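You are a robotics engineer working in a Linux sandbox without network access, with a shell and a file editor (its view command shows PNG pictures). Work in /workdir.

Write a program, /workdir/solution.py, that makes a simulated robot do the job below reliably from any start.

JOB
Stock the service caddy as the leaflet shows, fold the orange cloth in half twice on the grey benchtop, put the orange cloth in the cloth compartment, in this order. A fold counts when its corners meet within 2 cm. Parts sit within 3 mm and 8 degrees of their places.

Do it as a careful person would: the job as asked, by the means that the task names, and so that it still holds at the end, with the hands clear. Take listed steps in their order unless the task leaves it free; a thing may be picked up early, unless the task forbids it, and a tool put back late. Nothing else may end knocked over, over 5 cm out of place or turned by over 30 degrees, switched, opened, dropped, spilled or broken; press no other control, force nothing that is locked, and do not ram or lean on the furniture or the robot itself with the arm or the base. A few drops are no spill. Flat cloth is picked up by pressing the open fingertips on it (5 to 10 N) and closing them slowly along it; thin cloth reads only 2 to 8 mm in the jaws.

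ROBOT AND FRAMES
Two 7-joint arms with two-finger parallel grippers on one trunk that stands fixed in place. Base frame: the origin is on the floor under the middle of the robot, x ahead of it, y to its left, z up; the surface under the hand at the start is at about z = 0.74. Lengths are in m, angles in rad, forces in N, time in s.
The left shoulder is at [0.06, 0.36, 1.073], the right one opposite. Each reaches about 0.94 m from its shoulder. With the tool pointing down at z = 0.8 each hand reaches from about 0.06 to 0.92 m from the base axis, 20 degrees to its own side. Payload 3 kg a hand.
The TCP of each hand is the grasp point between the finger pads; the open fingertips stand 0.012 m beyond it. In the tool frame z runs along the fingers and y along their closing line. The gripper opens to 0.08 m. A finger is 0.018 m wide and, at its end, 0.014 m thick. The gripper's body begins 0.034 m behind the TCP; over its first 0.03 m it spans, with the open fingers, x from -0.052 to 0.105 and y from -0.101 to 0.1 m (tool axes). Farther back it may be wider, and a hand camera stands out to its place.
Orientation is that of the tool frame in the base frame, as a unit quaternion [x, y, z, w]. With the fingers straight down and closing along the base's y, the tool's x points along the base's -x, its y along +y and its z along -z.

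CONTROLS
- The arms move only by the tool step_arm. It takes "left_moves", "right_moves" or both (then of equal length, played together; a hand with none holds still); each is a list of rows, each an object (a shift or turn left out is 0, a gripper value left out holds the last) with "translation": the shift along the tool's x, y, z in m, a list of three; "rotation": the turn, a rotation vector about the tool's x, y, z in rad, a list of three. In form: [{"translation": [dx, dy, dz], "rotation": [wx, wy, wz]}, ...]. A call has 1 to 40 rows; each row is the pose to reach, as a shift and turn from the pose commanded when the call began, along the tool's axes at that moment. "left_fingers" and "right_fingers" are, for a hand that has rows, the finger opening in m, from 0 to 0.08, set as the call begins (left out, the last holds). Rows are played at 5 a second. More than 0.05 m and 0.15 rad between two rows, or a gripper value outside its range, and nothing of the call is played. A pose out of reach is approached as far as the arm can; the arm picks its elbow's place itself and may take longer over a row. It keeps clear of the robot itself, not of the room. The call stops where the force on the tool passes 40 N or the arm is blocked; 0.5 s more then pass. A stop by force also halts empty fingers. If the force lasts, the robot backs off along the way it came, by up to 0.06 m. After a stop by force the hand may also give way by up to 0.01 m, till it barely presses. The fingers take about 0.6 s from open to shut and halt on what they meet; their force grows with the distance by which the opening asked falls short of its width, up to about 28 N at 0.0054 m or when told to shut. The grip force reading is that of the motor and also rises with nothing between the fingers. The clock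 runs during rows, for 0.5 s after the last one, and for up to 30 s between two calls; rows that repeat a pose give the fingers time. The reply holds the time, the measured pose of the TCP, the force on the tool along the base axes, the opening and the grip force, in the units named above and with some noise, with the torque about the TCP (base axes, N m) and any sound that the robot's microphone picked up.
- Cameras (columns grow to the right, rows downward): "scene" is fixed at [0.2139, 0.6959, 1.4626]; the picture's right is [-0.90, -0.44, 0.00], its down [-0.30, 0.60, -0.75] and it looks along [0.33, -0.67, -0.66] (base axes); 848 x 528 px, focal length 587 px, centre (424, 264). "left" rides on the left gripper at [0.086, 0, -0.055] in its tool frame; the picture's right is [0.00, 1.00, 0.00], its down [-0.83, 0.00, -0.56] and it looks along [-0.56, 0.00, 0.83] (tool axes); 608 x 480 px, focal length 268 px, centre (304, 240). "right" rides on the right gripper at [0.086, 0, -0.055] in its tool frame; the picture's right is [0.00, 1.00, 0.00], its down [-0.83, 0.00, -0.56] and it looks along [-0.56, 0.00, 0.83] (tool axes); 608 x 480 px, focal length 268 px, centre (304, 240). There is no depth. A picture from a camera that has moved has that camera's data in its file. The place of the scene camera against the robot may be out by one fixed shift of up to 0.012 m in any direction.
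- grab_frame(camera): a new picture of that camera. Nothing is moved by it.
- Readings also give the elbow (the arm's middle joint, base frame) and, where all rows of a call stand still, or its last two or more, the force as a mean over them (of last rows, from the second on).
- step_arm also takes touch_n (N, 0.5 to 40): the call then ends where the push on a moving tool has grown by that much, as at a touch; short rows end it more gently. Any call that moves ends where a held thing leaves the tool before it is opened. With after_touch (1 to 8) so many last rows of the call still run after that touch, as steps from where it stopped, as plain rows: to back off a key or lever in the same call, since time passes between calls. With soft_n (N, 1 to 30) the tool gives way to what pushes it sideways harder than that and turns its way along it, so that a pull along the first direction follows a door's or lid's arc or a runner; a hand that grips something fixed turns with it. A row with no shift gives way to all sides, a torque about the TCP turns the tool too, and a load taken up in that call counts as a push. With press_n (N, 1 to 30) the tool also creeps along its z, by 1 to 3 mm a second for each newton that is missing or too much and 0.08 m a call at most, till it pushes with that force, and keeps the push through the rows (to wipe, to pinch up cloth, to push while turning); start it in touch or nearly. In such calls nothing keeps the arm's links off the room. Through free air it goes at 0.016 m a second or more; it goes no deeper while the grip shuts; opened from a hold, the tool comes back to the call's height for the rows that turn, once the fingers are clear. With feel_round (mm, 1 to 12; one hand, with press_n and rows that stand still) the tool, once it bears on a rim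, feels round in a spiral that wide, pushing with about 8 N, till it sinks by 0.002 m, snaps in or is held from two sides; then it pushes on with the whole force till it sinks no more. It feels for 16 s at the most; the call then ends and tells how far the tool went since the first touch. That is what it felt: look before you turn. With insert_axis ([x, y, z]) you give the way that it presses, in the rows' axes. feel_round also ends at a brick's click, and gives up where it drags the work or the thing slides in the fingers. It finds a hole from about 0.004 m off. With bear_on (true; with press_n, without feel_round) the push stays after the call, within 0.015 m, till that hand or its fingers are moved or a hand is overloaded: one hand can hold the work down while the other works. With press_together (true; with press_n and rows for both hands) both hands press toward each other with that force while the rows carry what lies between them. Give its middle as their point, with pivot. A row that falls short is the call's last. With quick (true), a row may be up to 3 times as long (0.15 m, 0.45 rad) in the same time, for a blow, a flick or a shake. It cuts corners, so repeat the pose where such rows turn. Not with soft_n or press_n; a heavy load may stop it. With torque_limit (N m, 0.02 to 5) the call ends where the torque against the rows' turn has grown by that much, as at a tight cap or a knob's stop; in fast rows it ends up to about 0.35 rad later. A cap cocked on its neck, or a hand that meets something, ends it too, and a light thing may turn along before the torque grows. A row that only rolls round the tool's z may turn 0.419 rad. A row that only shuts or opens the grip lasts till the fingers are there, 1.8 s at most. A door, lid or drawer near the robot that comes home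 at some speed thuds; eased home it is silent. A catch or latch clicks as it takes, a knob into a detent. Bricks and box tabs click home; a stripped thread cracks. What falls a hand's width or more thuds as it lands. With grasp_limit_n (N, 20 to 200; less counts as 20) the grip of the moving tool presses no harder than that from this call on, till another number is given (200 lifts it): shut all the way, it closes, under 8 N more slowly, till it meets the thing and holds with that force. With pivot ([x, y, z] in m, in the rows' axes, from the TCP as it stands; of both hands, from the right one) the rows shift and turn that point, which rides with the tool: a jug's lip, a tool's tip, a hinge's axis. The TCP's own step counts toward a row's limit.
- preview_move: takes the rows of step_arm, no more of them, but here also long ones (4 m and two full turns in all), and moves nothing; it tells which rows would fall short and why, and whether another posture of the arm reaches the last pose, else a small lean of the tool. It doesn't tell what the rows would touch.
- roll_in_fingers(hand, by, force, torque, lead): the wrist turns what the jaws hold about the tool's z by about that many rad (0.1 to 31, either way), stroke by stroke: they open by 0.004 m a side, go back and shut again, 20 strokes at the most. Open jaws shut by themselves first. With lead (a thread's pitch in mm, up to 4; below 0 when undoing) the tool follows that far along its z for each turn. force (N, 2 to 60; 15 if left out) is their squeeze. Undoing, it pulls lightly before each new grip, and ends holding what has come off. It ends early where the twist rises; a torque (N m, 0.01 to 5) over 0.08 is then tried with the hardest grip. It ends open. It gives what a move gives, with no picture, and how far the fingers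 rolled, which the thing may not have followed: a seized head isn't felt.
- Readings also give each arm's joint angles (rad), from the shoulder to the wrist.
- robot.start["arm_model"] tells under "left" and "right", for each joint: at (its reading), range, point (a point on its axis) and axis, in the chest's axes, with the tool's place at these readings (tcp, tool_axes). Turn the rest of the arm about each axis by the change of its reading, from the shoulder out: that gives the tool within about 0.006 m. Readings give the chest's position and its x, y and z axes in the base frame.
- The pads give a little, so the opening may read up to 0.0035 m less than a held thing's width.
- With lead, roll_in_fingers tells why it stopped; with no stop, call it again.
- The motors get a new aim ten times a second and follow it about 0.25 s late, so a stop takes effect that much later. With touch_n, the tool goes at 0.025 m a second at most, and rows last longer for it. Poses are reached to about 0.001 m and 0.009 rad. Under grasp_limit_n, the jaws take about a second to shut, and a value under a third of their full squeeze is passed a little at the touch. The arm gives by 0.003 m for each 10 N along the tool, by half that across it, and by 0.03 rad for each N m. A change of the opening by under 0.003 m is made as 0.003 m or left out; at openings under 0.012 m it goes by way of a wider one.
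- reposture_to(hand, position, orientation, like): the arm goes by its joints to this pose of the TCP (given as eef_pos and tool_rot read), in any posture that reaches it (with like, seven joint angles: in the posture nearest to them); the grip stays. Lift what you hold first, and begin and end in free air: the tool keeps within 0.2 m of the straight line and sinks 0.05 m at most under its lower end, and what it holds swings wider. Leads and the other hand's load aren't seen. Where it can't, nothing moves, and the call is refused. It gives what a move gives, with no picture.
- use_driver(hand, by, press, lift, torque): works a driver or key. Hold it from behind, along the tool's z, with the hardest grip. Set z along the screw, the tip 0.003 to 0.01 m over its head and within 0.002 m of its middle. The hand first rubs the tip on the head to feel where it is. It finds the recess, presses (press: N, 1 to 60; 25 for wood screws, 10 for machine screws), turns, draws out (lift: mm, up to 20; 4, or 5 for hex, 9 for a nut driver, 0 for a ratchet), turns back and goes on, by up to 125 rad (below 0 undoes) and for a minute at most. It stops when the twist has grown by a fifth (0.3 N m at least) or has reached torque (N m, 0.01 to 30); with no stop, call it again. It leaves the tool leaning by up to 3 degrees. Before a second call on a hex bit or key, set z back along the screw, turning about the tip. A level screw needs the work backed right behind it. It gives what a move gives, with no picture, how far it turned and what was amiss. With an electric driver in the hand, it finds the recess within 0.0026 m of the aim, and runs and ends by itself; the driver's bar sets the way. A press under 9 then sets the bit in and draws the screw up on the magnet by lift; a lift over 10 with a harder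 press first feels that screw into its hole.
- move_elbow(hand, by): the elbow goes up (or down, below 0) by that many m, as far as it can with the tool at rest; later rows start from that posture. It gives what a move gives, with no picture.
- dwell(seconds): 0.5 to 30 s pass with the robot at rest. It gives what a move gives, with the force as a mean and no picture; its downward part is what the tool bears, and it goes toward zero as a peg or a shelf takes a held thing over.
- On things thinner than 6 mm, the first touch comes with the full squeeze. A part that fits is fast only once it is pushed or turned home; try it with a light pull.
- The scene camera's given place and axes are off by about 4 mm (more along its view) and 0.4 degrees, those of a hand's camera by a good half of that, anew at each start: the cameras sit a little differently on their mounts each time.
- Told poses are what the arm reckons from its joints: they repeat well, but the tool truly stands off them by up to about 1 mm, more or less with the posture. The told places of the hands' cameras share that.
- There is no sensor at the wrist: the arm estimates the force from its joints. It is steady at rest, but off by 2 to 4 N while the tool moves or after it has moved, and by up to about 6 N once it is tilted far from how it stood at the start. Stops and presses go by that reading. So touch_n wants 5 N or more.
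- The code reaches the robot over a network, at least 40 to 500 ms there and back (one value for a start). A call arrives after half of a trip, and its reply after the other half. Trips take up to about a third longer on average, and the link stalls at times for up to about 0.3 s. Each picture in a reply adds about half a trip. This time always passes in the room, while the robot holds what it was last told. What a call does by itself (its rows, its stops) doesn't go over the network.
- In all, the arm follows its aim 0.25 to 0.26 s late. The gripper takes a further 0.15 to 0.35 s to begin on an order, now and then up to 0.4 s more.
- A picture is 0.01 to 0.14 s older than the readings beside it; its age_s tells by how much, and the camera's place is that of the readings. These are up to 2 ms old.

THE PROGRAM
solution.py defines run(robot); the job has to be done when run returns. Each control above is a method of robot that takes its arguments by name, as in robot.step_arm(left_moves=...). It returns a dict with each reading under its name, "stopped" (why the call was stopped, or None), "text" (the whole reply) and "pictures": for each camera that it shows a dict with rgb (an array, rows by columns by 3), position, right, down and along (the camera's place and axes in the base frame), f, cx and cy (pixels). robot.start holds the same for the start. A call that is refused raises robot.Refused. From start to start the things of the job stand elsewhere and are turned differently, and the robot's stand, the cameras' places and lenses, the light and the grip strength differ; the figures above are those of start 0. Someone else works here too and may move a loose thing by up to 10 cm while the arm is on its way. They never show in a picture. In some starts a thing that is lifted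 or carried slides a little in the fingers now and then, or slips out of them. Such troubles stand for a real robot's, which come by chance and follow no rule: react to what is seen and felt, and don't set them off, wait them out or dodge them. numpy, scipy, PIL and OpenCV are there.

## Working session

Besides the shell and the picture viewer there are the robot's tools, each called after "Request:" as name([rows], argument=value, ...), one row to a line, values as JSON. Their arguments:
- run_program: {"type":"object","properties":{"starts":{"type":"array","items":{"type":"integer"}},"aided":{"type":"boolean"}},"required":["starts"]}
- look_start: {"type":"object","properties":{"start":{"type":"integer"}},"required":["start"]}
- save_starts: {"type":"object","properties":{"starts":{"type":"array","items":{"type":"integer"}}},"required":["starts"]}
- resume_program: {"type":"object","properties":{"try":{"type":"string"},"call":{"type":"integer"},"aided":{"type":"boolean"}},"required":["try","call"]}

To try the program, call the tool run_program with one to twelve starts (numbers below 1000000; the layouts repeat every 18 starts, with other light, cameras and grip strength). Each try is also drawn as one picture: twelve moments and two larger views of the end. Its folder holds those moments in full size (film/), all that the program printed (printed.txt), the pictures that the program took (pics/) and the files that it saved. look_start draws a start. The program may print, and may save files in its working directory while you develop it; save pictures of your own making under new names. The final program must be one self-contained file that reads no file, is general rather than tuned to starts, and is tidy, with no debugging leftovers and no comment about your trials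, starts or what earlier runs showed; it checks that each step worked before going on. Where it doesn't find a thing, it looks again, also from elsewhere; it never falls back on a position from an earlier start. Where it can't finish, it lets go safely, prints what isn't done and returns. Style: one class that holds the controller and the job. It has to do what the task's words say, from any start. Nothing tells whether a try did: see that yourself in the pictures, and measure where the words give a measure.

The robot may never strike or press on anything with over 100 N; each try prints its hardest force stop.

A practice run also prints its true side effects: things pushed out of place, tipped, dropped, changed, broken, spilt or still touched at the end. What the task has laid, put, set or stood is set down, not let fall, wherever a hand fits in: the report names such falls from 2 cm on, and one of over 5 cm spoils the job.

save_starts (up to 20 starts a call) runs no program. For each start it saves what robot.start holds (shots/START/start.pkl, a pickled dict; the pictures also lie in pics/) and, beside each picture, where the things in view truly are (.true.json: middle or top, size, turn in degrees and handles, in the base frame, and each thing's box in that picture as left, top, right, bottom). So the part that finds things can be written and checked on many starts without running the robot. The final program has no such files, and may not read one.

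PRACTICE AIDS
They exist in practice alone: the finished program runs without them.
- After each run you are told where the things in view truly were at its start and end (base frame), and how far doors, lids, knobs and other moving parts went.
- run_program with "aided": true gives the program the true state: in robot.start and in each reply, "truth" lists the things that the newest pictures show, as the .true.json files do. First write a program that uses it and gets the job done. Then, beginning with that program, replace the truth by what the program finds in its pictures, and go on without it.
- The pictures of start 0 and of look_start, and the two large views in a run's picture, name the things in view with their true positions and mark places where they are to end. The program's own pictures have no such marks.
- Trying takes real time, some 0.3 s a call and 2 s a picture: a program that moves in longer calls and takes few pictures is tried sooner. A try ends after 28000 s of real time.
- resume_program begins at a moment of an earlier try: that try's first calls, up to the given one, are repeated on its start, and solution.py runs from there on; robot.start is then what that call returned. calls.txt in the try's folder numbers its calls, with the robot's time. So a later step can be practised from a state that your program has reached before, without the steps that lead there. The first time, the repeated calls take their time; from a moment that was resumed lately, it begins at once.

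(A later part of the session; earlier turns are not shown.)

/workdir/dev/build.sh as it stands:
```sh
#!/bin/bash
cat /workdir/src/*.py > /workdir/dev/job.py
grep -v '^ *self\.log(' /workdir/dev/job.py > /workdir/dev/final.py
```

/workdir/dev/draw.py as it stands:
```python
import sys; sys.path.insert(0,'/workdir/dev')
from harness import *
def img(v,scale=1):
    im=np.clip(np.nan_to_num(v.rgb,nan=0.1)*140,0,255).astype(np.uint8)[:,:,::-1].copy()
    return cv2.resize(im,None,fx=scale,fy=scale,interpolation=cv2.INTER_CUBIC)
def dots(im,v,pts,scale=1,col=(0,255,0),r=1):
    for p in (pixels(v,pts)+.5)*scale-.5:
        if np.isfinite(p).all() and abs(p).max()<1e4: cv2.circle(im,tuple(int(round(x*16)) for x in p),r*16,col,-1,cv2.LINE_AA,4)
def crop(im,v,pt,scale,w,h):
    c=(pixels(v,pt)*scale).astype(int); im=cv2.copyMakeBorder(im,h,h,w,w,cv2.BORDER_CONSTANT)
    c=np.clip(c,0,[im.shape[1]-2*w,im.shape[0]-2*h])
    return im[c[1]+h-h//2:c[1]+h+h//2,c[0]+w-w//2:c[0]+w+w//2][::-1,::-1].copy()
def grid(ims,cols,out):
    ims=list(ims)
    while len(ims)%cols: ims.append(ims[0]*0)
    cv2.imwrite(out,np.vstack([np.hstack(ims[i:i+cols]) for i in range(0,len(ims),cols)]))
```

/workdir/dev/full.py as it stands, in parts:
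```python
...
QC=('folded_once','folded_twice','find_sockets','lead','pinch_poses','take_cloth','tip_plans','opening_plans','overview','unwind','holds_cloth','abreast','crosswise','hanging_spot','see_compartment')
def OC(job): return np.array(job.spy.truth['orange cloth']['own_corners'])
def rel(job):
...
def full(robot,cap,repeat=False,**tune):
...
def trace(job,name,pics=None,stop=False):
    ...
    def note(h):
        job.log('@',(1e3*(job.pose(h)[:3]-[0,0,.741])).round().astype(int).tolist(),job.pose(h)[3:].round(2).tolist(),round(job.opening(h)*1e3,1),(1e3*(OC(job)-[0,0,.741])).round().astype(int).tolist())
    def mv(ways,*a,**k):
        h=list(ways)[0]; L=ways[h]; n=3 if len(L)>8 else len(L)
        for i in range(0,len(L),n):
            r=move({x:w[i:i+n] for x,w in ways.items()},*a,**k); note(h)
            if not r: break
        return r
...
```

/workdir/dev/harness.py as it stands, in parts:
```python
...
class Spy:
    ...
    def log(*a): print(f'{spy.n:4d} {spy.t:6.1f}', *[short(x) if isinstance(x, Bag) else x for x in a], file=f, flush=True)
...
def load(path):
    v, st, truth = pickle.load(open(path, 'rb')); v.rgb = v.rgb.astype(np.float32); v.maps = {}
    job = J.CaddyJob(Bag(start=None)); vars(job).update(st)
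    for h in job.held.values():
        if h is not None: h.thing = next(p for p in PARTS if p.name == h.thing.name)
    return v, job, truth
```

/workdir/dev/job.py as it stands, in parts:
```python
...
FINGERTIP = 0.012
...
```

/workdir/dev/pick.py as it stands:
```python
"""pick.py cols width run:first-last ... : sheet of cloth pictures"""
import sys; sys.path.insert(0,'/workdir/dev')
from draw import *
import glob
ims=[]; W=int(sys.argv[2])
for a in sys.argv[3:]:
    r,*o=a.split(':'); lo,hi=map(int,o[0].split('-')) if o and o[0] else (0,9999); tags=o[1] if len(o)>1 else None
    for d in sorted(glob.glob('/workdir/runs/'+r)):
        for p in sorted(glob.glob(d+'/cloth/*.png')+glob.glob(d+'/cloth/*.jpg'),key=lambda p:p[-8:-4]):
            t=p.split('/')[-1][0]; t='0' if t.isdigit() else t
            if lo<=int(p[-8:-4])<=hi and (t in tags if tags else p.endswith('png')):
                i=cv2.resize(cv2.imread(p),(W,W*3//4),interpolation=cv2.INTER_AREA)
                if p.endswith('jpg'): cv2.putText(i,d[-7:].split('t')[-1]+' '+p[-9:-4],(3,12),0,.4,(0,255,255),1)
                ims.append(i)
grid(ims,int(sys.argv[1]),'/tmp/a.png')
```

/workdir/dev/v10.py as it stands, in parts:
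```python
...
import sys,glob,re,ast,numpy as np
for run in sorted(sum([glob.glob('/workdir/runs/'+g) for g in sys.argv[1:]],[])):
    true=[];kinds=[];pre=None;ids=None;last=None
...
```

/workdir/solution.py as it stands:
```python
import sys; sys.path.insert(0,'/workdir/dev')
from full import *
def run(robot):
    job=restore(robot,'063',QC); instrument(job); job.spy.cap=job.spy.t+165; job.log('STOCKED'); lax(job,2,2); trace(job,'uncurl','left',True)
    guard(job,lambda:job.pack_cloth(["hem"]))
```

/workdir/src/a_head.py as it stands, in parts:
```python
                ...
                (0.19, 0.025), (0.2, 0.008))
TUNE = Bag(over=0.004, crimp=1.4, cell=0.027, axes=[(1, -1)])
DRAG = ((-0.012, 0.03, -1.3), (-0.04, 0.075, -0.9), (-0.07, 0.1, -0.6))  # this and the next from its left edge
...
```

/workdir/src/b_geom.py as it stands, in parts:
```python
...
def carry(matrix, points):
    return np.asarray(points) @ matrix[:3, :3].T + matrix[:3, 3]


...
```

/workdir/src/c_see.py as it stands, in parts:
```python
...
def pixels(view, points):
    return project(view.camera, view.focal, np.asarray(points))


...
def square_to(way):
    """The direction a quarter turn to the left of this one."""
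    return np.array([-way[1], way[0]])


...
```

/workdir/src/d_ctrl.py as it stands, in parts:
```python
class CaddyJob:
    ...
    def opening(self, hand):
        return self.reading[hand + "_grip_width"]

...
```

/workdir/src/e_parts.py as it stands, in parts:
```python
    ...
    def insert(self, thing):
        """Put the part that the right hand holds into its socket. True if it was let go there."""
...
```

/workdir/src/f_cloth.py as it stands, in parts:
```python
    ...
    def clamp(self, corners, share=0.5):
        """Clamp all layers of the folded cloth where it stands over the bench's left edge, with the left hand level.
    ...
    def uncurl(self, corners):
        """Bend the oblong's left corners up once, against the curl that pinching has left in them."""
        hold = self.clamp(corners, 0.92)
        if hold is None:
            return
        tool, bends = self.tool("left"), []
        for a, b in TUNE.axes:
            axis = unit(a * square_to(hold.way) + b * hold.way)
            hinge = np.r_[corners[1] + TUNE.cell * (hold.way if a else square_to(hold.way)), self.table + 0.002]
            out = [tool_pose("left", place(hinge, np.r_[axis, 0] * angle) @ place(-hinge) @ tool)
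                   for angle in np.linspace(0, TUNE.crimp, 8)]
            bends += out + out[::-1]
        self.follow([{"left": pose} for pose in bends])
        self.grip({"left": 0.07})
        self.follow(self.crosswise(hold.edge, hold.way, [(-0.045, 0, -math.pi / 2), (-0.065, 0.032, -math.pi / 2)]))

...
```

Request:
resume_program(try="063_start74", call=235, aided=true)

```text
start 74: the program ran to its end; ended at 660 s after 34 calls; force stops 0; side effects: none; picture: runs/070_start74/film.png
truly, at the start (base frame, m): white cleaner bottle middle [0.696, 0.245, 0.776], turned 138.0 degrees; black battery pack middle [0.511, 0.242, 0.769], turned 169.0 degrees; green screw tube middle [0.355, 0.042, 0.769], turned -119.0 degrees; brown oil bottle middle [0.385, 0.148, 0.77], turned 63.0 degrees; yellow grease pot middle [0.623, 0.245, 0.76], turned 83.0 degrees; purple fuse box middle [0.318, 0.204, 0.76], turned 102.0 degrees; blue servo tester middle [0.418, 0.062, 0.767], turned 125.0 degrees; red horn box middle [0.446, 0.188, 0.761], turned 44.0 degrees; orange cloth middle [0.41, -0.131, 0.758], its own corners [[0.507, -0.075, 0.741], [0.454, -0.155, 0.741], [0.361, -0.137, 0.765], [0.436, -0.07, 0.761]], 23% lying open; grey benchtop top [0.543, -0.125, 0.74], turned -90.0 degrees; cloth compartment top [0.396, -0.403, 0.744], turned -90.0 degrees; service caddy middle [0.455, -0.403, 0.752], turned -90.0 degrees; service caddy leaflet middle [0.652, -0.067, 0.873], turned -91.0 degrees
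truly, at the end (base frame, m): white cleaner bottle middle [0.583, -0.333, 0.78], turned -131.0 degrees; black battery pack middle [0.583, -0.381, 0.773], turned -90.0 degrees; green screw tube middle [0.583, -0.427, 0.773], turned -61.0 degrees; brown oil bottle middle [0.583, -0.474, 0.774], turned 119.0 degrees; yellow grease pot middle [0.521, -0.334, 0.764], turned 13.0 degrees; purple fuse box middle [0.521, -0.38, 0.764], turned 90.0 degrees; blue servo tester middle [0.521, -0.428, 0.771], turned -90.0 degrees; red horn box middle [0.521, -0.475, 0.765], turned 90.0 degrees; orange cloth middle [0.382, 0.198, 0.737], its own corners [[0.319, 0.305, 0.688], [0.318, 0.308, 0.697], [0.313, 0.056, 0.741], [0.313, 0.063, 0.741]], 43% lying open; grey benchtop top [0.543, -0.125, 0.74], turned -90.0 degrees; cloth compartment top [0.396, -0.403, 0.744], turned -90.0 degrees; service caddy middle [0.455, -0.404, 0.752], turned -90.0 degrees; teal t-shirt middle [0.455, -0.771, 0.779], its own corners (two of the hem, then the upper outer ends) [[0.451, -0.852, 0.746], [0.433, -0.776, 0.745], [0.554, -0.754, 0.745], [0.382, -0.832, 0.747]], the middle of its top edge [0.508, -0.679, 0.746], 17% lying open; white basket middle [0.465, -0.78, 0.78], turned 0.0 degrees
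EXC StopIteration()
```

```bash
cd /workdir; grep " @ \|TRUE" runs/070_start74/log.txt | cut -c1-170; python dev/pick.py 3 500 '070_*::s'
```

```text
   6  579.3 TRUE [[0.459, 0.149, 0.741], [0.268, 0.13, 0.741], [0.275, -0.151, 0.741], [0.458, -0.138, 0.743]] 0.81 0.759
  20  626.6 TRUE [[0.32, 0.315, 0.722], [0.323, 0.305, 0.737], [0.323, 0.022, 0.741], [0.323, 0.027, 0.741]] 0.51 0.756
  21  631.5 @ [382, -545, 259] [0.01, -0.0, 0.0] 40.3 [[320, 315, -19], [323, 305, -4], [323, 22, 0], [323, 27, 0]]
  22  635.7 @ [328, 349, -1] [0.0, -0.0, -1.58] 70.4 [[320, 315, -19], [323, 305, -4], [323, 22, 0], [323, 27, 0]]
  23  638.3 @ [330, 312, -1] [0.01, -0.0, -1.57] 70.4 [[320, 315, -19], [323, 305, -4], [323, 22, 0], [323, 27, 0]]
  24  641.0 @ [330, 312, 0] [0.01, -0.0, -1.57] 2.2 [[319, 323, 0], [318, 308, 0], [323, 22, 0], [323, 27, 0]]
  26  643.8 @ [330, 311, 7] [0.05, -0.26, -1.29] 3.1 [[320, 321, 12], [318, 306, 9], [323, 22, 0], [323, 27, 0]]
  27  646.0 @ [332, 314, 2] [0.32, -0.64, -0.7] 2.2 [[329, 317, 9], [324, 310, 7], [312, 56, 0], [313, 63, 0]]
  28  648.3 @ [334, 312, 9] [0.63, -0.77, -0.23] 2.2 [[333, 313, 17], [328, 307, 15], [313, 56, 0], [313, 63, 0]]
  29  650.9 @ [330, 312, 2] [0.19, -0.53, -0.92] 2.2 [[326, 316, 7], [322, 309, 6], [313, 56, 0], [313, 63, 0]]
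  30  653.1 @ [328, 310, -1] [0.01, -0.15, -1.43] 2.2 [[324, 315, 1], [318, 309, 1], [313, 56, 0], [313, 63, 0]]
  31  654.6 @ [329, 308, 0] [0.0, 0.0, -1.57] 2.2 [[325, 313, 0], [319, 307, 0], [313, 56, 0], [313, 63, 0]]
  32  657.2 @ [329, 308, 0] [0.0, -0.0, -1.57] 69.7 [[319, 320, -46], [317, 318, -38], [313, 56, 0], [313, 63, 0]]
  34  659.5 @ [329, 370, 31] [0.01, 0.0, -1.57] 69.7 [[319, 310, -52], [318, 311, -43], [313, 56, 0], [313, 63, 0]]
```

View /tmp/a.png

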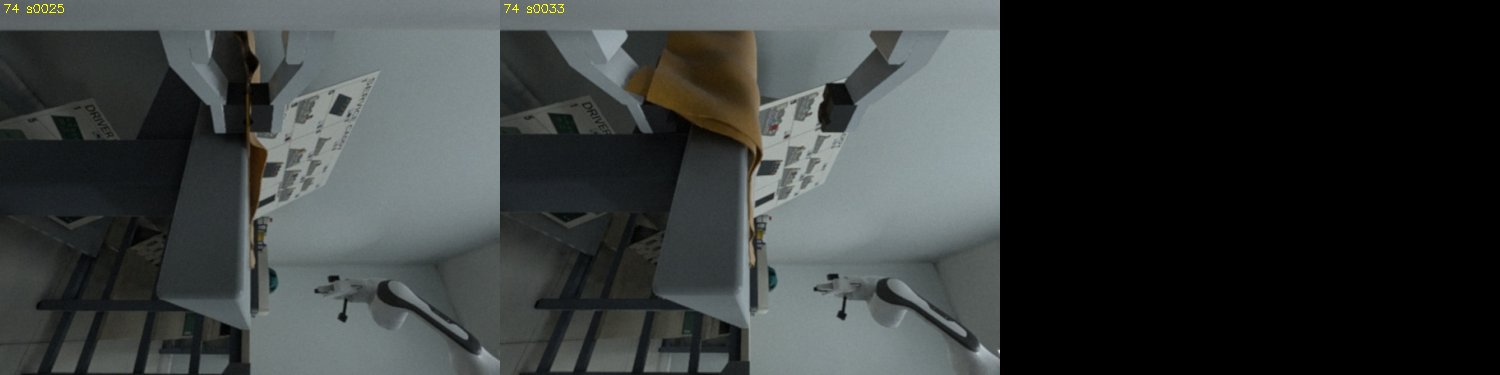

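```bash
cd /workdir; python - <<'E'
def sub(p,a,b):
    s=open(p).read(); assert a in s,(p,a); open(p,'w').write(s.replace(a,b))
sub('dev/full.py',"round(job.opening(h)*1e3,1),","round(job.opening(h)*1e3,1),np.round(job.reading[h+'_joint angles'],1).tolist(),")
sub('dev/full.py',"n=3 if len(L)>8","n=TUNE.n if len(L)>8")
sub('src/f_cloth.py',"np.linspace(0, TUNE.crimp, 8)","np.linspace(0, TUNE.crimp, 24)")
sub('src/a_head.py',"TUNE = Bag(","TUNE = Bag(n=3, ")
E
sh dev/build.sh; python - <<'E'
import pickle
d=pickle.load(open('/workdir/shots/0/start.pkl','rb'))
print([j['range'] for j in d['arm_model']['left']['joints']] if 'joints' in d['arm_model']['left'] else d['arm_model']['left'])
E
sed -n '/^def arm_shape/,$p' src/b_geom.py
```

```text
{'at': [0.19251, 0.08221, 0.07854, 1.92196, -0.00663, 1.13778, 0.27262], 'range': [[-2.86234, 2.86234], [-1.72788, 1.72788], [-2.86234, 2.86234], [0.10472, 3.03687], [-2.86234, 2.86234], [-0.57596, 3.12414], [-3.64774, 2.07694]], 'point': [[0.06, 0.36, 0.0], [0.06, 0.36, 0.0], [0.0855, 0.355, 0.3149], [0.1647, 0.333, 0.3082], [0.5337, 0.2299, 0.2219], [0.5337, 0.2299, 0.2219], [0.6184, 0.2061, 0.1149]], 'axis': [[0.0, 0.0, -1.0], [0.1914, 0.9815, 0.0], [-0.0806, 0.0157, -0.9966], [0.2676, 0.9635, -0.0065], [-0.8738, 0.2455, 0.4197], [0.2703, 0.9628, -0.0004], [0.0002, 0.0003, 1.0]], 'slides': [False, False, False, False, False, False, False], 'tcp': [0.6184, 0.2061, 0.0149], 'tool_axes': [[-1.0, 0.0011, 0.0002], [0.0011, 1.0, -0.0003], [-0.0002, -0.0003, -1.0]]}
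def arm_shape(hand, pose):
    """Whether the arm reaches the pose with its elbow up, and balls that cover its wrist."""
    matrix = tool_place(pose)
    axis = matrix[:3, 2]
    flange = pose[:3] - 0.207 * axis
    outward = unit((flange - SHOULDER[hand]) * [1, 1, 0])
    hinge = np.cross(outward, UP)
    for _ in range(4):
        offset = unit(np.cross(hinge, axis))
        wrist = flange - 0.088 * offset
        span = wrist - SHOULDER[hand]
        length = np.linalg.norm(span)
        outward = unit(span * [1, 1, 0])
        corner = math.acos(np.clip((0.3928**2 + length**2 - 0.3266**2) / (2 * 0.3928 * length), -1, 1))
        slope = math.asin(span[2] / length) - corner - 0.212
        forearm = outward * math.cos(slope) + UP * math.sin(slope)
        bend = np.cross(axis, forearm)
        hinge = unit(bend + 0.3 * max(0.0, 1 - np.linalg.norm(bend) / 0.5) * np.cross(outward, UP))
        hinge *= math.copysign(1, hinge @ np.cross(outward, UP) + 0.3)
    flex = math.atan2(bend @ hinge, axis @ forearm)
    twist = wrap(math.atan2(hinge @ matrix[:3, 0], -hinge @ matrix[:3, 1]), pose[3] - heading(outward))
    twist *= SIDE[hand]
    sideways = abs(axis @ np.cross(outward, UP))
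    reached = 0.215 < length < 0.695 and -3.4 < twist < 1.85 and (flex > 0.25 or flex > -0.4 and sideways < 0.08)
    inner = wrist + SIDE[hand] * 0.075 * hinge
    balls = [(pose[:3] - 0.14 * axis, 0.055), (flange, 0.06), (flange - 0.05 * axis, 0.055), (wrist, 0.065),
             (inner, 0.06), (inner - 0.1 * forearm, 0.06), (wrist - 0.22 * forearm, 0.075)]
    return reached, np.array([np.r_[centre, radius] for centre, radius in balls])
```

Request:
resume_program(try="063_start74", call=235, aided=true)

```text
start 74: the program ran to its end; ended at 652 s after 32 calls; force stops 1, the hardest at 42 N; side effects: none; picture: runs/071_start74/film.png
truly, at the start (base frame, m): white cleaner bottle middle [0.696, 0.245, 0.776], turned 138.0 degrees; black battery pack middle [0.511, 0.242, 0.769], turned 169.0 degrees; green screw tube middle [0.355, 0.042, 0.769], turned -119.0 degrees; brown oil bottle middle [0.385, 0.148, 0.77], turned 63.0 degrees; yellow grease pot middle [0.623, 0.245, 0.76], turned 83.0 degrees; purple fuse box middle [0.318, 0.204, 0.76], turned 102.0 degrees; blue servo tester middle [0.418, 0.062, 0.767], turned 125.0 degrees; red horn box middle [0.446, 0.188, 0.761], turned 44.0 degrees; orange cloth middle [0.41, -0.131, 0.758], its own corners [[0.507, -0.075, 0.741], [0.454, -0.155, 0.741], [0.361, -0.137, 0.765], [0.436, -0.07, 0.761]], 23% lying open; grey benchtop top [0.543, -0.125, 0.74], turned -90.0 degrees; cloth compartment top [0.396, -0.403, 0.744], turned -90.0 degrees; service caddy middle [0.455, -0.403, 0.752], turned -90.0 degrees; service caddy leaflet middle [0.652, -0.067, 0.873], turned -91.0 degrees
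truly, at the end (base frame, m): white cleaner bottle middle [0.583, -0.333, 0.78], turned -131.0 degrees; black battery pack middle [0.583, -0.381, 0.773], turned -90.0 degrees; green screw tube middle [0.583, -0.427, 0.773], turned -61.0 degrees; brown oil bottle middle [0.583, -0.474, 0.774], turned 119.0 degrees; yellow grease pot middle [0.521, -0.334, 0.764], turned 13.0 degrees; purple fuse box middle [0.521, -0.38, 0.764], turned 90.0 degrees; blue servo tester middle [0.521, -0.428, 0.771], turned -90.0 degrees; red horn box middle [0.521, -0.475, 0.765], turned 90.0 degrees; orange cloth middle [0.385, 0.189, 0.738], its own corners [[0.315, 0.304, 0.705], [0.318, 0.312, 0.711], [0.319, 0.044, 0.741], [0.319, 0.049, 0.741]], 45% lying open; grey benchtop top [0.543, -0.125, 0.74], turned -90.0 degrees; cloth compartment top [0.396, -0.403, 0.744], turned -90.0 degrees; service caddy middle [0.455, -0.404, 0.752], turned -90.0 degrees; teal t-shirt middle [0.455, -0.771, 0.779], its own corners (two of the hem, then the upper outer ends) [[0.451, -0.852, 0.746], [0.433, -0.776, 0.745], [0.554, -0.754, 0.745], [0.382, -0.832, 0.747]], the middle of its top edge [0.508, -0.679, 0.746], 17% lying open; white basket middle [0.465, -0.78, 0.78], turned 0.0 degrees
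EXC StopIteration()
```

```bash
cd /workdir; grep " @ " runs/071_start74/log.txt | cut -c6-190 | sed 's/, /,/g' | tail -n +3
```

```text
 636.1 @ [332,311,0] [-0.0,-0.0,-1.57] 69.8 [1.6,-1.2,-2.5,2.5,0.3,1.0,-1.1] [[321,312,-25],[325,307,-6],[323,24,0],[322,30,0]]
 638.7 @ [332,311,0] [-0.0,-0.0,-1.57] 2.2 [1.6,-1.2,-2.5,2.5,0.3,1.0,-1.1] [[321,313,0],[322,308,0],[323,24,0],[322,30,0]]
 641.0 @ [332,312,2] [0.0,-0.08,-1.49] 2.2 [1.6,-1.1,-2.5,2.6,0.4,0.9,-1.1] [[321,313,3],[322,308,3],[323,24,0],[322,30,0]]
 642.5 @ [332,311,5] [0.02,-0.2,-1.36] 2.5 [1.7,-1.0,-2.4,2.6,0.4,0.8,-0.9] [[321,313,7],[322,307,6],[323,25,0],[322,30,0]]
 644.1 @ [332,311,6] [0.05,-0.34,-1.22] 4.7 [1.7,-0.9,-2.4,2.7,0.4,0.7,-0.8] [[321,315,10],[322,309,8],[323,25,0],[322,30,0]]
 645.5 @ [332,312,7] [0.08,-0.38,-1.16] 2.3 [1.7,-0.9,-2.4,2.7,0.5,0.7,-0.7] [[322,315,13],[323,310,11],[319,44,0],[319,49,0]]
 649.0 @ [332,312,7] [0.08,-0.39,-1.17] 70.2 [1.7,-0.9,-2.4,2.7,0.5,0.7,-0.7] [[321,328,-21],[320,325,-18],[319,44,0],[319,49,0]]
 652.1 @ [332,369,28] [-0.01,-0.0,-1.56] 70.2 [1.5,-1.1,-2.4,2.5,0.3,1.1,-1.1] [[315,304,-36],[318,312,-30],[319,44,0],[319,49,0]]
```

```bash
cd /workdir; python - <<'E'
def sub(p,a,b):
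    s=open(p).read(); assert a in s,(p,a); open(p,'w').write(s.replace(a,b))
sub('src/f_cloth.py',"np.linspace(0, TUNE.crimp, 24)","np.linspace(0, TUNE.crimp, 12)")
sub('src/f_cloth.py',"self.clamp(corners, 0.92)","self.clamp(corners, 0.975)")
sub('src/f_cloth.py',"hinge = np.r_[corners[1] + TUNE.cell * (hold.way if a else square_to(hold.way)), self.table + 0.002]","hinge = carry(tool, [0, 0, FINGERTIP]) + np.r_[0.013 * square_to(hold.way), 0.003]")
E
sh dev/build.sh; sed -i "s/trace(job,'uncurl','left',True)/trace(job,'uncurl'); nostow(job); TUNE.n=6/; s/t+165/t+185/" solution.py
```

```text
(no output)
```

Request:
resume_program(try="063_start74", call=235, aided=true)

```text
start 74: the program ran to its end; ended at 729 s after 58 calls; force stops 0; side effects: none; picture: runs/072_start74/film.png
truly, at the start (base frame, m): white cleaner bottle middle [0.696, 0.245, 0.776], turned 138.0 degrees; black battery pack middle [0.511, 0.242, 0.769], turned 169.0 degrees; green screw tube middle [0.355, 0.042, 0.769], turned -119.0 degrees; brown oil bottle middle [0.385, 0.148, 0.77], turned 63.0 degrees; yellow grease pot middle [0.623, 0.245, 0.76], turned 83.0 degrees; purple fuse box middle [0.318, 0.204, 0.76], turned 102.0 degrees; blue servo tester middle [0.418, 0.062, 0.767], turned 125.0 degrees; red horn box middle [0.446, 0.188, 0.761], turned 44.0 degrees; orange cloth middle [0.41, -0.131, 0.758], its own corners [[0.507, -0.075, 0.741], [0.454, -0.155, 0.741], [0.361, -0.137, 0.765], [0.436, -0.07, 0.761]], 23% lying open; grey benchtop top [0.543, -0.125, 0.74], turned -90.0 degrees; cloth compartment top [0.396, -0.403, 0.744], turned -90.0 degrees; service caddy middle [0.455, -0.403, 0.752], turned -90.0 degrees; service caddy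 leaflet middle [0.652, -0.067, 0.873], turned -91.0 degrees
truly, at the end (base frame, m): white cleaner bottle middle [0.583, -0.333, 0.78], turned -131.0 degrees; black battery pack middle [0.583, -0.381, 0.773], turned -90.0 degrees; green screw tube middle [0.583, -0.427, 0.773], turned -61.0 degrees; brown oil bottle middle [0.583, -0.474, 0.774], turned 119.0 degrees; yellow grease pot middle [0.521, -0.334, 0.764], turned 13.0 degrees; purple fuse box middle [0.521, -0.38, 0.764], turned 90.0 degrees; blue servo tester middle [0.521, -0.428, 0.771], turned -90.0 degrees; red horn box middle [0.521, -0.475, 0.765], turned 90.0 degrees; orange cloth middle [0.369, 0.254, 0.74], its own corners [[0.386, 0.315, 0.677], [0.3, 0.22, 0.746], [0.299, 0.189, 0.741], [0.305, 0.179, 0.741]], 26% lying open; grey benchtop top [0.543, -0.125, 0.74], turned -90.0 degrees; cloth compartment top [0.396, -0.403, 0.744], turned -90.0 degrees; service caddy leaflet middle [0.652, -0.067, 0.873], turned -91.0 degrees; service caddy middle [0.455, -0.404, 0.752], turned -90.0 degrees
EXC StopIteration()
```

```bash
cd /workdir; grep " @ " runs/072_start74/log.txt | cut -c6-190 | sed 's/, /,/g' | tail -n +3; python dev/cs.py '072_*'; python dev/v10.py '072_*';  grep TRUE runs/072_start74/log.txt | tail -2
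```

```text
 639.8 @ [322,311,0] [0.0,0.0,-1.57] 70.4 [1.5,-1.2,-2.5,2.5,0.2,0.9,-1.1] [[320,315,-18],[323,305,-4],[324,21,0],[324,28,0]]
 642.4 @ [322,311,0] [0.0,0.0,-1.57] 1.8 [1.5,-1.2,-2.5,2.5,0.2,0.9,-1.1] [[320,322,0],[320,305,0],[324,21,0],[324,28,0]]
 645.2 @ [322,310,12] [0.12,-0.43,-1.09] 2.0 [1.7,-0.8,-2.3,2.7,0.4,0.6,-0.6] [[321,320,18],[321,303,10],[324,22,0],[324,28,0]]
 648.6 @ [331,303,17] [0.63,-0.77,-0.23] 1.8 [2.3,-0.5,-2.4,2.7,0.4,0.7,0.2] [[334,309,28],[328,299,13],[317,40,0],[317,45,0]]
 651.9 @ [323,310,12] [0.16,-0.51,-0.98] 1.8 [1.8,-0.7,-2.3,2.7,0.5,0.6,-0.5] [[323,320,19],[322,304,10],[317,40,0],[317,45,0]]
 654.8 @ [321,310,0] [0.0,-0.0,-1.57] 1.8 [1.6,-1.2,-2.5,2.5,0.3,0.9,-1.1] [[319,321,0],[320,303,0],[317,40,0],[317,46,0]]
 657.4 @ [321,310,-1] [0.0,-0.0,-1.57] 70.2 [1.6,-1.2,-2.5,2.5,0.3,0.9,-1.1] [[308,315,-35],[309,312,-15],[317,40,0],[317,46,0]]
 659.0 @ [320,370,32] [0.01,-0.0,-1.57] 70.2 [1.5,-1.0,-2.4,2.5,0.3,1.1,-1.1] [[307,304,-38],[309,310,-17],[317,40,0],[317,46,0]]
74: t574 |6:.81 M |20:.51 #F1 [[3,-10,14],[0,7,0]] e0,4,2,-13 l3,15,6,1 c2,3,1,3 #q [0.1, 0.3, 0.7, 0.4, 0.7] #jut 25 #w1.8 #jut 20 #w1.8 #j17 L8 #j18 L8 #j28 L8 |48:.26 #pre d159/171 w0 |58:.26 #F2 [[-87,-126,64],[-81,-136,64],[-86,-95,69]] d158/171 e0,-4,7,-15 l10,10,13,7 c1,2,4,1 #q [0.0, 0.0, 0.7, 0.1, 1.3, 1.5] T727
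74   58           i0 preL  191   19   0 preR  183   13   2 | NR NL FL   -6  10  0 |   -5  41  5 |   81 136-64 | z0 0
  48  702.8 TRUE [[0.385, 0.316, 0.677], [0.303, 0.219, 0.753], [0.3, 0.188, 0.741], [0.306, 0.178, 0.741]] 0.26 0.773
  58  727.2 TRUE [[0.386, 0.315, 0.677], [0.3, 0.22, 0.746], [0.299, 0.189, 0.741], [0.305, 0.179, 0.741]] 0.26 0.774
```

```bash
cd /workdir; python - <<'E'
def sub(p,a,b):
    s=open(p).read(); assert a in s,(p,a); open(p,'w').write(s.replace(a,b))
sub('src/f_cloth.py',"hinge = carry(tool, [0, 0, FINGERTIP]) + np.r_[0.013 * square_to(hold.way), 0.003]","hinge = np.r_[corners[1] + TUNE.cell * hold.way, self.table + 0.004]")
sub('src/a_head.py',"cell=0.027","cell=0.04")
sub('src/a_head.py',"crimp=1.4","crimp=1.3")
E
sh dev/build.sh
```

```text
(no output)
```

Request:
resume_program(try="063_start74", call=235, aided=true)

```text
start 74: the program ran to its end; ended at 716 s after 54 calls; force stops 0; side effects: none; picture: runs/073_start74/film.png
truly, at the start (base frame, m): white cleaner bottle middle [0.696, 0.245, 0.776], turned 138.0 degrees; black battery pack middle [0.511, 0.242, 0.769], turned 169.0 degrees; green screw tube middle [0.355, 0.042, 0.769], turned -119.0 degrees; brown oil bottle middle [0.385, 0.148, 0.77], turned 63.0 degrees; yellow grease pot middle [0.623, 0.245, 0.76], turned 83.0 degrees; purple fuse box middle [0.318, 0.204, 0.76], turned 102.0 degrees; blue servo tester middle [0.418, 0.062, 0.767], turned 125.0 degrees; red horn box middle [0.446, 0.188, 0.761], turned 44.0 degrees; orange cloth middle [0.41, -0.131, 0.758], its own corners [[0.507, -0.075, 0.741], [0.454, -0.155, 0.741], [0.361, -0.137, 0.765], [0.436, -0.07, 0.761]], 23% lying open; grey benchtop top [0.543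, -0.125, 0.74], turned -90.0 degrees; cloth compartment top [0.396, -0.403, 0.744], turned -90.0 degrees; service caddy middle [0.455, -0.403, 0.752], turned -90.0 degrees; service caddy leaflet middle [0.652, -0.067, 0.873], turned -91.0 degrees
truly, at the end (base frame, m): white cleaner bottle middle [0.583, -0.333, 0.78], turned -131.0 degrees; black battery pack middle [0.583, -0.381, 0.773], turned -90.0 degrees; green screw tube middle [0.583, -0.427, 0.773], turned -61.0 degrees; brown oil bottle middle [0.583, -0.474, 0.774], turned 119.0 degrees; yellow grease pot middle [0.521, -0.334, 0.764], turned 13.0 degrees; purple fuse box middle [0.521, -0.38, 0.764], turned 90.0 degrees; blue servo tester middle [0.521, -0.428, 0.771], turned -90.0 degrees; red horn box middle [0.521, -0.475, 0.765], turned 90.0 degrees; orange cloth middle [0.377, 0.242, 0.743], its own corners [[0.303, 0.175, 0.754], [0.303, 0.182, 0.751], [0.312, 0.174, 0.741], [0.312, 0.181, 0.741]], 26% lying open; grey benchtop top [0.543, -0.125, 0.74], turned -90.0 degrees; cloth compartment top [0.396, -0.403, 0.744], turned -90.0 degrees; service caddy leaflet middle [0.652, -0.067, 0.873], turned -91.0 degrees; service caddy middle [0.455, -0.404, 0.752], turned -90.0 degrees
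EXC StopIteration()
```

```bash
cd /workdir; grep " @ " runs/073_start74/log.txt | cut -c6-190 | sed 's/, /,/g' | tail -n +3; python dev/cs.py '073_*'; python dev/v10.py '073_*';  grep TRUE runs/073_start74/log.txt | tail -2
```

```text
 634.8 @ [324,311,0] [0.0,0.0,-1.56] 69.8 [1.6,-1.2,-2.5,2.5,0.3,0.9,-1.1] [[322,313,-22],[325,305,-6],[325,23,0],[324,28,0]]
 637.6 @ [324,312,0] [0.0,0.0,-1.57] 1.8 [1.6,-1.2,-2.5,2.5,0.3,0.9,-1.1] [[322,322,0],[322,306,0],[325,23,0],[324,28,0]]
 639.7 @ [325,310,12] [0.09,-0.4,-1.13] 1.8 [1.7,-0.8,-2.4,2.7,0.4,0.7,-0.7] [[324,320,17],[323,305,11],[324,23,0],[324,28,0]]
 643.3 @ [332,304,21] [0.53,-0.75,-0.36] 1.8 [2.2,-0.5,-2.4,2.7,0.4,0.7,0.1] [[334,311,32],[329,300,18],[321,35,0],[321,40,0]]
 646.4 @ [326,310,14] [0.14,-0.48,-1.02] 1.8 [1.8,-0.8,-2.3,2.7,0.5,0.6,-0.6] [[324,319,21],[323,304,12],[321,35,0],[321,40,0]]
 648.7 @ [324,311,0] [-0.0,0.01,-1.56] 1.8 [1.6,-1.2,-2.5,2.5,0.3,0.9,-1.1] [[322,322,0],[322,305,0],[321,35,0],[321,40,0]]
 651.3 @ [324,311,0] [-0.0,0.0,-1.56] 70.2 [1.6,-1.2,-2.5,2.5,0.3,0.9,-1.1] [[315,317,-28],[317,310,-8],[321,35,0],[321,40,0]]
 652.7 @ [324,370,31] [0.0,-0.0,-1.57] 70.2 [1.5,-1.0,-2.5,2.5,0.3,1.1,-1.1] [[315,317,-28],[317,310,-8],[321,35,0],[321,40,0]]
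74: t574 |6:.81 M |20:.51 #F1 [[3,-8,16],[-1,5,0]] e-0,4,2,-14 l3,16,7,2 c2,3,1,3 #q [0.0, 0.4, 0.8, 0.3, 0.7] #jut 26 #w1.8 #jut 21 #w2.3 #j28 L28 |44:.27 #pre d14/21 w0 |54:.26 #F2 [[0,-7,0],[-9,1,10],[-9,-6,13]] d12/17 e1,-7,11,7 l3,2,8,14 c1,1,3,1 #q [0.1, 0.0, 1.0, 0.7, 0.8, 0.4] T714
74   54           i0 preL  191   19   0 preR  183   13   2 | NR NL FL    0  -7  0 |   -9   1 10 |   -9  -6 13 | z0 0
  44  690.9 TRUE [[0.305, 0.175, 0.76], [0.306, 0.185, 0.756], [0.313, 0.173, 0.741], [0.313, 0.179, 0.741]] 0.27 0.762
  54  714.0 TRUE [[0.303, 0.175, 0.754], [0.303, 0.182, 0.751], [0.312, 0.174, 0.741], [0.312, 0.181, 0.741]] 0.26 0.761
```

```bash
cd /workdir
cat > dev/v11.py <<'E'
import sys; sys.path.insert(0,'/workdir/dev')
from draw import *
import glob,re
ims=[]
for run in sorted(sum([glob.glob('/workdir/runs/'+g) for g in sys.argv[2:]],[])):
    ns=[int(l.split()[0]) for l in open(run+'/log.txt') if ' OBLIQUE ' in l and 'True' in l]
    for n in ns:
        v,job,T=load(f'{run}/views/{n:04d}.pkl'); o=np.array(T['orange cloth']['own_corners'])
        if cdist(o,o).max()>.06: continue
        c=o.mean(0); u,w=pixels(v,c).astype(int); k=5
        im=np.clip(np.nan_to_num(v.rgb)**.8*170,0,255).astype(np.uint8)[:,:,::-1]
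        im=np.pad(im,((100,100),(100,100),(0,0)))[w+70:w+130,u+60:u+140]
        im=cv2.resize(im,None,fx=k,fy=k,interpolation=cv2.INTER_CUBIC)
        for q in o: cv2.circle(im,tuple(((pixels(v,q)-[u-40,w-30]+.5)*k).round().astype(int).tolist()),2,(255,0,0),-1)
        im=im[::-1,::-1].copy(); cv2.putText(im,run[-2:]+' d%.0f r%.0f'%(1e3*cdist(o,o).max(),1e3*math.dist(c,v.camera[:3,3])),(3,14),0,.5,(0,255,255),1); ims.append(cv2.resize(im,(320,240),interpolation=cv2.INTER_AREA))
grid(ims,int(sys.argv[1]),'/tmp/a.png')
E
python dev/v11.py 6 '063_*' '066_*'
```

```text
(no output)
```

View /tmp/a.png

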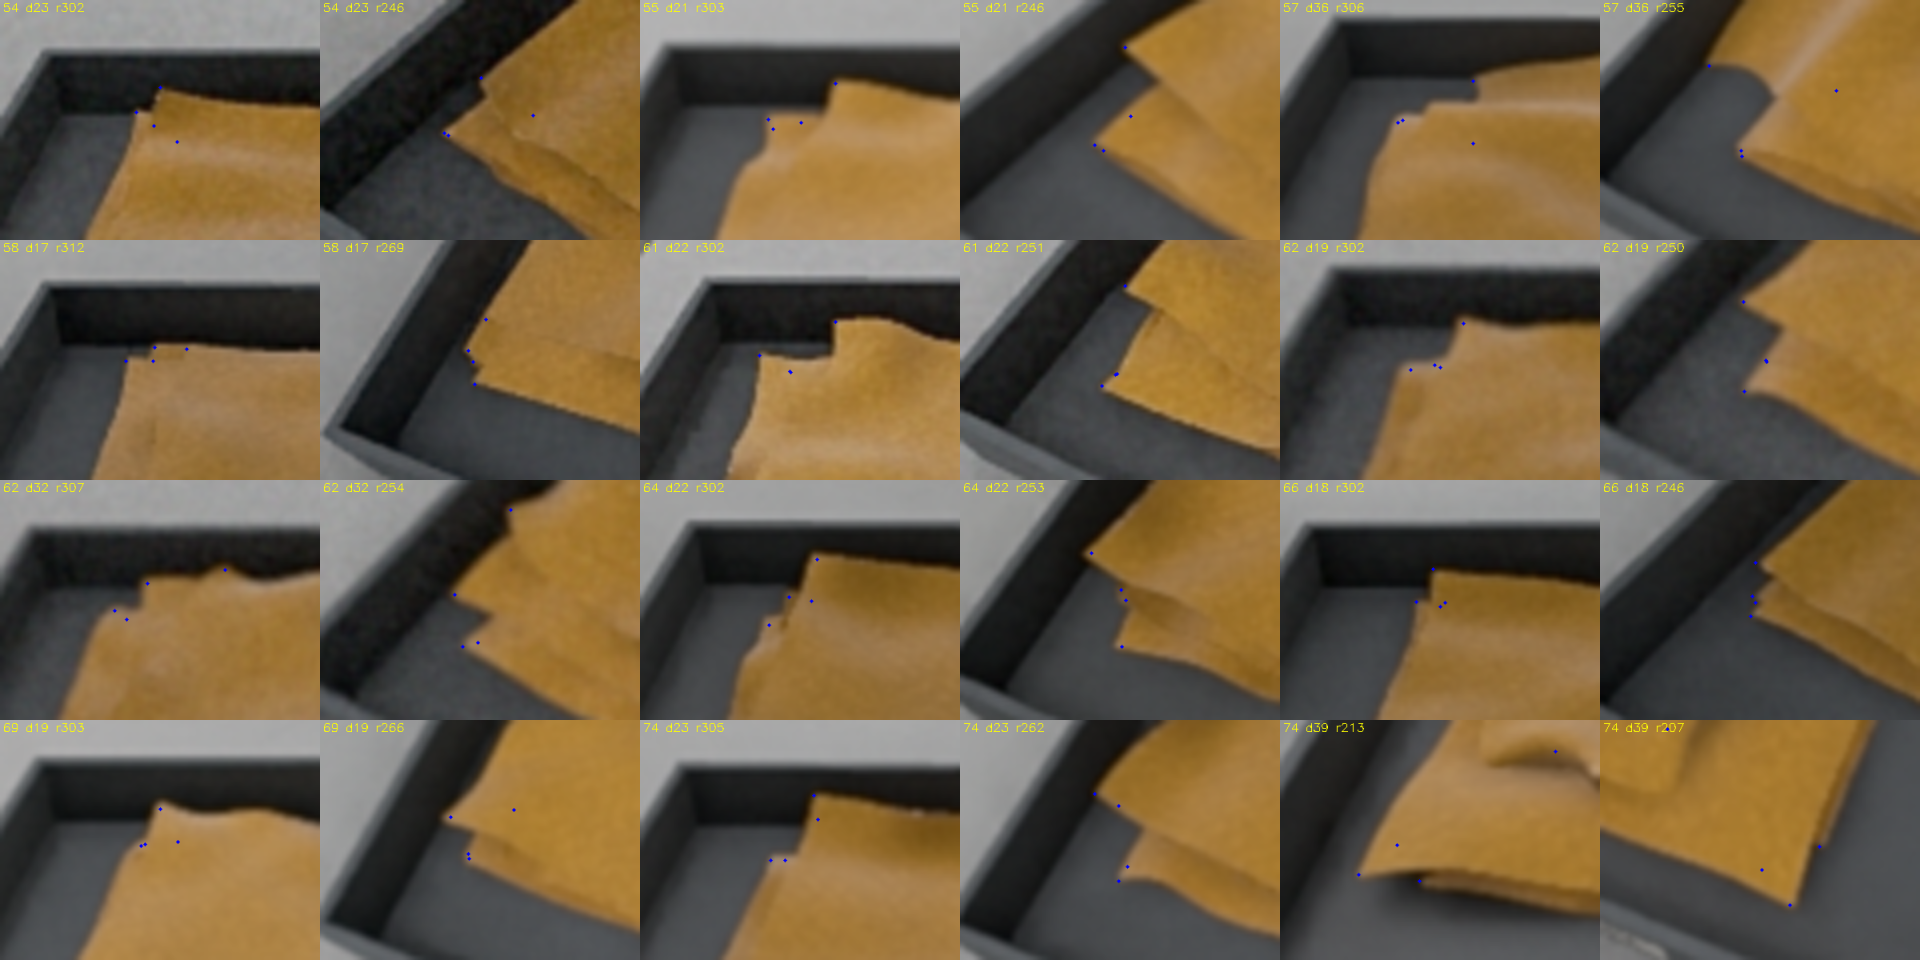

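```bash
cd /workdir; cp /tmp/src_bak_063/*.py src/; python dev/cs.py '063_*' | sed 's/#s[0-9]* //g; s/|[0-9]*:/|/g; s/#w[0-9.]* //g; s/#jut [0-9]* //g; s/#j[0-9-]* L[0-9]* //g; s/ c[0-9,]*//g; s/, /,/g; s/ |/|/g; s/ e[-0-9,]* l[0-9,]*//g; s/0\././g; s/#pre d[0-9/]* w0//g; s/\[\[[^ ]*\]\] d/d/g; s/|\.[0-9]* /|/g'
```

```text
54: t325|T|P|P|T|P w108!|P w23!|H|H|M|#F1 [[-5,-7,19],[-5,-17,1]] #q [.3,.1,.9,1.5,2.1] H|M|#F1 [[-3,12,5],[6,10,11]] #q [.2,.1,.4,.5,.8]||#F2 d14/22 #q [.2,.0,.0,.0,.0,.6]  #q [.3,.1,.0,.0,.3,.3] #STOWED + d20/23 out -7 T936
55: t392|T|P|P|Hv|M|#F1 [[-5,-1,24],[1,-11,8]] #q [.9,.0,.5,.4,.8]||#F2 d20/20 #q [.3,.0,.1,.1,.7,2.4] T|P|P|P SLIP|T w112!|P|H|M|#F1 [[-12,-8,19],[-7,-7,0]] #q [.9,.0,.5,.2,1.0]||#F2 d18/20 #q [.1,.2,.0,.0,.5,.4] #STOWED - d199/199 none out 82|T|P|H|Hv w80|M|#F1 [[-1,5,3],[3,12,3]] #q [.1,.6,.4,.9,1.1]||#F2 d10/15 #q [.2,.0,.2,.0,.3,.3]  #q [.5,1.0,.1,.2,1.2,.2] #STOWED - d20/21 out -12|T|P|H|P|H|M|#F1 [[-1,6,4],[20,-12,0]] #q [.1,2.0,1.3,1.6,3.7] Hv|M|#F1 [[0,4,1],[-14,7,1]] #q [.0,.7,1.2,1.2,.6] Hv|M|#F1 [[-25,-2,20],[17,10,1]] #q [.4,.5,.4,.7,2.2] H|M|#F1 [[0,3,0],[0,6,10]] #q [.1,.4,.3,.5,.7]||#F2 d6/9 #q [.5,.0,.2,.0,.2,1.3] T|P w74 nohang nolay_out KEEP|P|P|T|P|P w0|P|P w49 nohang nolay_out KEEP T2607
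57: t457|T|P|P|T|P w126!|P nohang nolay_out KEEP|P|P|H|M|#F1 [[-2,2,7],[-49,-28,5]] #q [.4,.3,.7,1.6,1.1] H nohang nolay_out KEEP|P|P|T|P w25!|P|Hv|M|#F1 [[6,1,28],[-2,-8,2]] none Hv STOP|M|#F1 [[0,10,5],[0,9,2]] #q [.2,.1,.5,1.0,1.1] Hv STOP|P SLIP nolay_out KEEP|P w61|P|H|M|#F1 [[1,-3,15],[15,15,0]] #q [.0,.0,.5,.3,1.3] H w112!|Hv|M|#F1 [[4,-4,19],[-7,-10,6]] #q [.0,.3,1.1,.3,1.1]||#F2 d17/22 #q [.5,.1,.4,.1,.8,.5]  #q [.7,2.9,.7,.6,1.6,1.2] #STOWED - d36/36 out 6|T w0 w47|P|P|T|P w403! w4|P nohang nolay_out KEEP|P w32!|P|Hv|P|Hv|Hv|Hv|M|#F1 [[2,-5,21],[12,14,2]] #q [.0,.3,.8,.4,1.2]||#F2 d21/24 #q [.5,.0,.3,.0,.4,.5]  T2600
58: t455|T|P w99!|P w8|M|#F1 [[0,3,3],[0,5,7]] #q [.1,.1,.7,.1,.7]||#F2 d8/10 #q [.2,.0,.0,.0,.2,.2]  #q [.4,.2,.2,.1,.5,.3] #STOWED + d17/17 out -7 T766
59: t492|T|P w79|P w22!|H STOP|M|#F1 [[-3,10,8],[-2,6,1]] #q [.1,.3,.5,.4,.7]||#F2 d16/25 #q [.5,.0,.4,.2,.1,1.4] T SLIP nohang KEEP|P|P|T|P w7|H|M|#F1 [[-3,0,13],[-36,16,13]] #q [.1,1.2,1.2,.4,.9] P|P|T|P|P|Hv|M|#F1 [[3,22,2],[-37,27,14]] #q [.2,.2,1.7,.8,2.8] P w0|P|T|P|P STOP w104!|H|Hv|M|#F1 [[-30,-14,5],[46,18,0]] #q [1.8,1.7,.5,.4,.7] Hv|H|M|#F1 [[-2,-4,1],[20,4,0]] #q [.5,1.3,.8,.8,2.0] Hv|H|M|#F1 [[-1,0,1],[22,5,0]] #q [.4,1.1,.6,1.2,3.0] Hv|M|#F1 [[-3,-13,3],[-13,15,0]] #q [.1,1.0,1.8,1.7,.7] Hv w76|P w50|T|P|P|Hv|M|#F1 [[3,-7,1],[-4,4,5]] #q [.1,.3,.4,.2,.8]||#F2 d6/11 #q [.5,.0,.2,.2,.2,1.5] T w7|P|P T2601
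60: t701|T|P|P|P|T|P w22!|P w110 w88|T|P|P nohang nolay_out KEEP|P|P|P SLIP nolay_out KEEP|P w22!|P w48|P|T|P|P|T|P w24!|P w202! w0|T w200!|P|P|P|Hv|H|M|#F1 [[-7,17,4],[15,11,1]] #q [.0,.4,.4,1.1,1.9] H STOP|M|#F1 [[-8,-8,14],[1,-13,1]] #q [.1,.2,.5,1.0,.6]||#F2 d26/33 #q [.0,.0,.2,.6,.3,2.6] T|P|P w9|T w24!|P|P w0|H|M|#F1 [[-34,-18,18],[-1,-21,3]] #q [1.4,.5,.2,1.4,.7] Hv|M|#F1 [[23,-15,5],[7,-6,1]] #q [.5,.4,.8,.2,1.1] T2601
61: t340|T|P|P|T|P w27!|P nohang nolay_out KEEP|P|P|T w0 w69|P|P w27!|T|P|P|T w246!|P|P nohang nolay_out KEEP|P w48|P|P nohang nolay_out KEEP|P|P w111|P w75|H|H|M|#F1 [[0,5,5],[-3,15,2]] #q [.1,.3,.8,.6,.9]||#F2 d11/20 #q [.3,.5,.1,.0,.4,.4]  #q [.5,.4,.1,.2,.9,.5] #STOWED + d21/22 out -17 T1709
62: t301|T w105|P w27!|P|H STOP w0|H|M|#F1 [[-2,7,7],[3,4,1]] #q [.3,.8,.2,.3,1.0] H|H|M|#F1 [[-1,5,7],[7,15,12]] #q [.0,.3,.3,.2,1.0] H|M nohang nofold_once KEEP|P|P|T|P|P w25!|P w25!|T w25!|P|P|H|H w195!|M|#F1 [[-155,0,7],[139,19,14]] #q [.9,.5,.8,2.3,1.8] H|H|M|#F1 [[3,-2,13],[2,4,0]] #q [.1,.1,.9,.4,.9]||#F2 d7/13 #q [.5,.1,.1,.0,.3,.3]  #q [.7,.6,.4,.2,1.0,.2] #STOWED - d16/19 out -14|T nohang|T|P|P|T|P|P|H|H|M|#F1 [[-7,20,4],[-3,6,3]] #q [.1,.2,.7,.2,.8]||#F2 d22/27 #q [.3,.0,.1,.0,.3,.4]  #q [.7,1.2,.3,.2,1.1,.3] #STOWED - d31/32 out -6|T|P w0|P|T|P|P nohang nolay_out KEEP|P|P|H w105|M|#F1 [[-17,-4,29],[0,18,5]] #q [.3,.0,.8,.8,3.5] H w298!|H T2600
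64: t287|T|P|P w0 w0 nopinch|P nolay_out KEEP|P|P|H|M|#F1 [[-1,-9,2],[-20,0,2]] #q [.2,1.5,.3,2.9,.8] H|M|#F1 [[6,-19,12],[53,-26,0]] none P STOP w23! w4 w86|M|#F1 [[-1,-1,2],[-18,-3,2]] #q [.4,1.7,.4,2.1,1.0] Hv STOP|M|#F1 [[-19,19,7],[-6,9,2]] #q [.0,1.1,.4,.1,.8] nofold_again|T w203!|P|P|P STOP|P|P w0|T|P nohang nolay_out KEEP|P|P nohang nolay_out KEEP|P|P SLIP nolay_out KEEP|P w0|P w8|P|H STOP w0|Hv w20!|M|#F1 [[7,-3,4],[-1,-5,1]] #q [.1,.1,.4,.1,.4]||#F2 d8/17 #q [.7,.0,.3,.0,.1,.7]  #q [.8,.7,.2,.2,.8,.3] #STOWED + d16/22 out -11 T1937
66: t288|T|P|P nohang nolay_out KEEP|P w76|P w24! SLIP nolay_out KEEP|P w109|M|#F1 [[-36,-12,20],[0,8,0]] #q [1.4,1.0,.5,.6,1.3] H STOP w0|P|H|M|#F1 [[-18,-5,7],[0,-9,3]] #q [.6,.9,.1,1.2,.8] Hv w73|M|#F1 [[1,6,12],[2,4,1]] #q [.0,.2,.6,.3,1.0]||#F2 d9/21 #q [.4,.0,.4,.1,.1,1.0]  #q [.5,.4,.6,.1,.5,.3] #STOWED + d10/18 out -7 T1051
69: t388|T|P|H w393!|M|#F1 [[13,-6,5],[-2,2,0]] #q [.3,.2,.3,.1,.5]||#F2 d21/22 #q [.4,.0,.1,.0,.1,.2]  #q [.1,.2,.1,.2,.4,.2] #STOWED + d17/19 out -10 T705
74: t354|T|P|P|H|H|M|#F1 [[3,-9,15],[0,6,0]] #q [.1,.4,.8,.3,.8]||#F2 d13/18 #q [.5,.0,.1,.0,.2,.7]  #q [.2,.0,.3,.4,.4,.2] #STOWED + d14/23 out -16 T791
```

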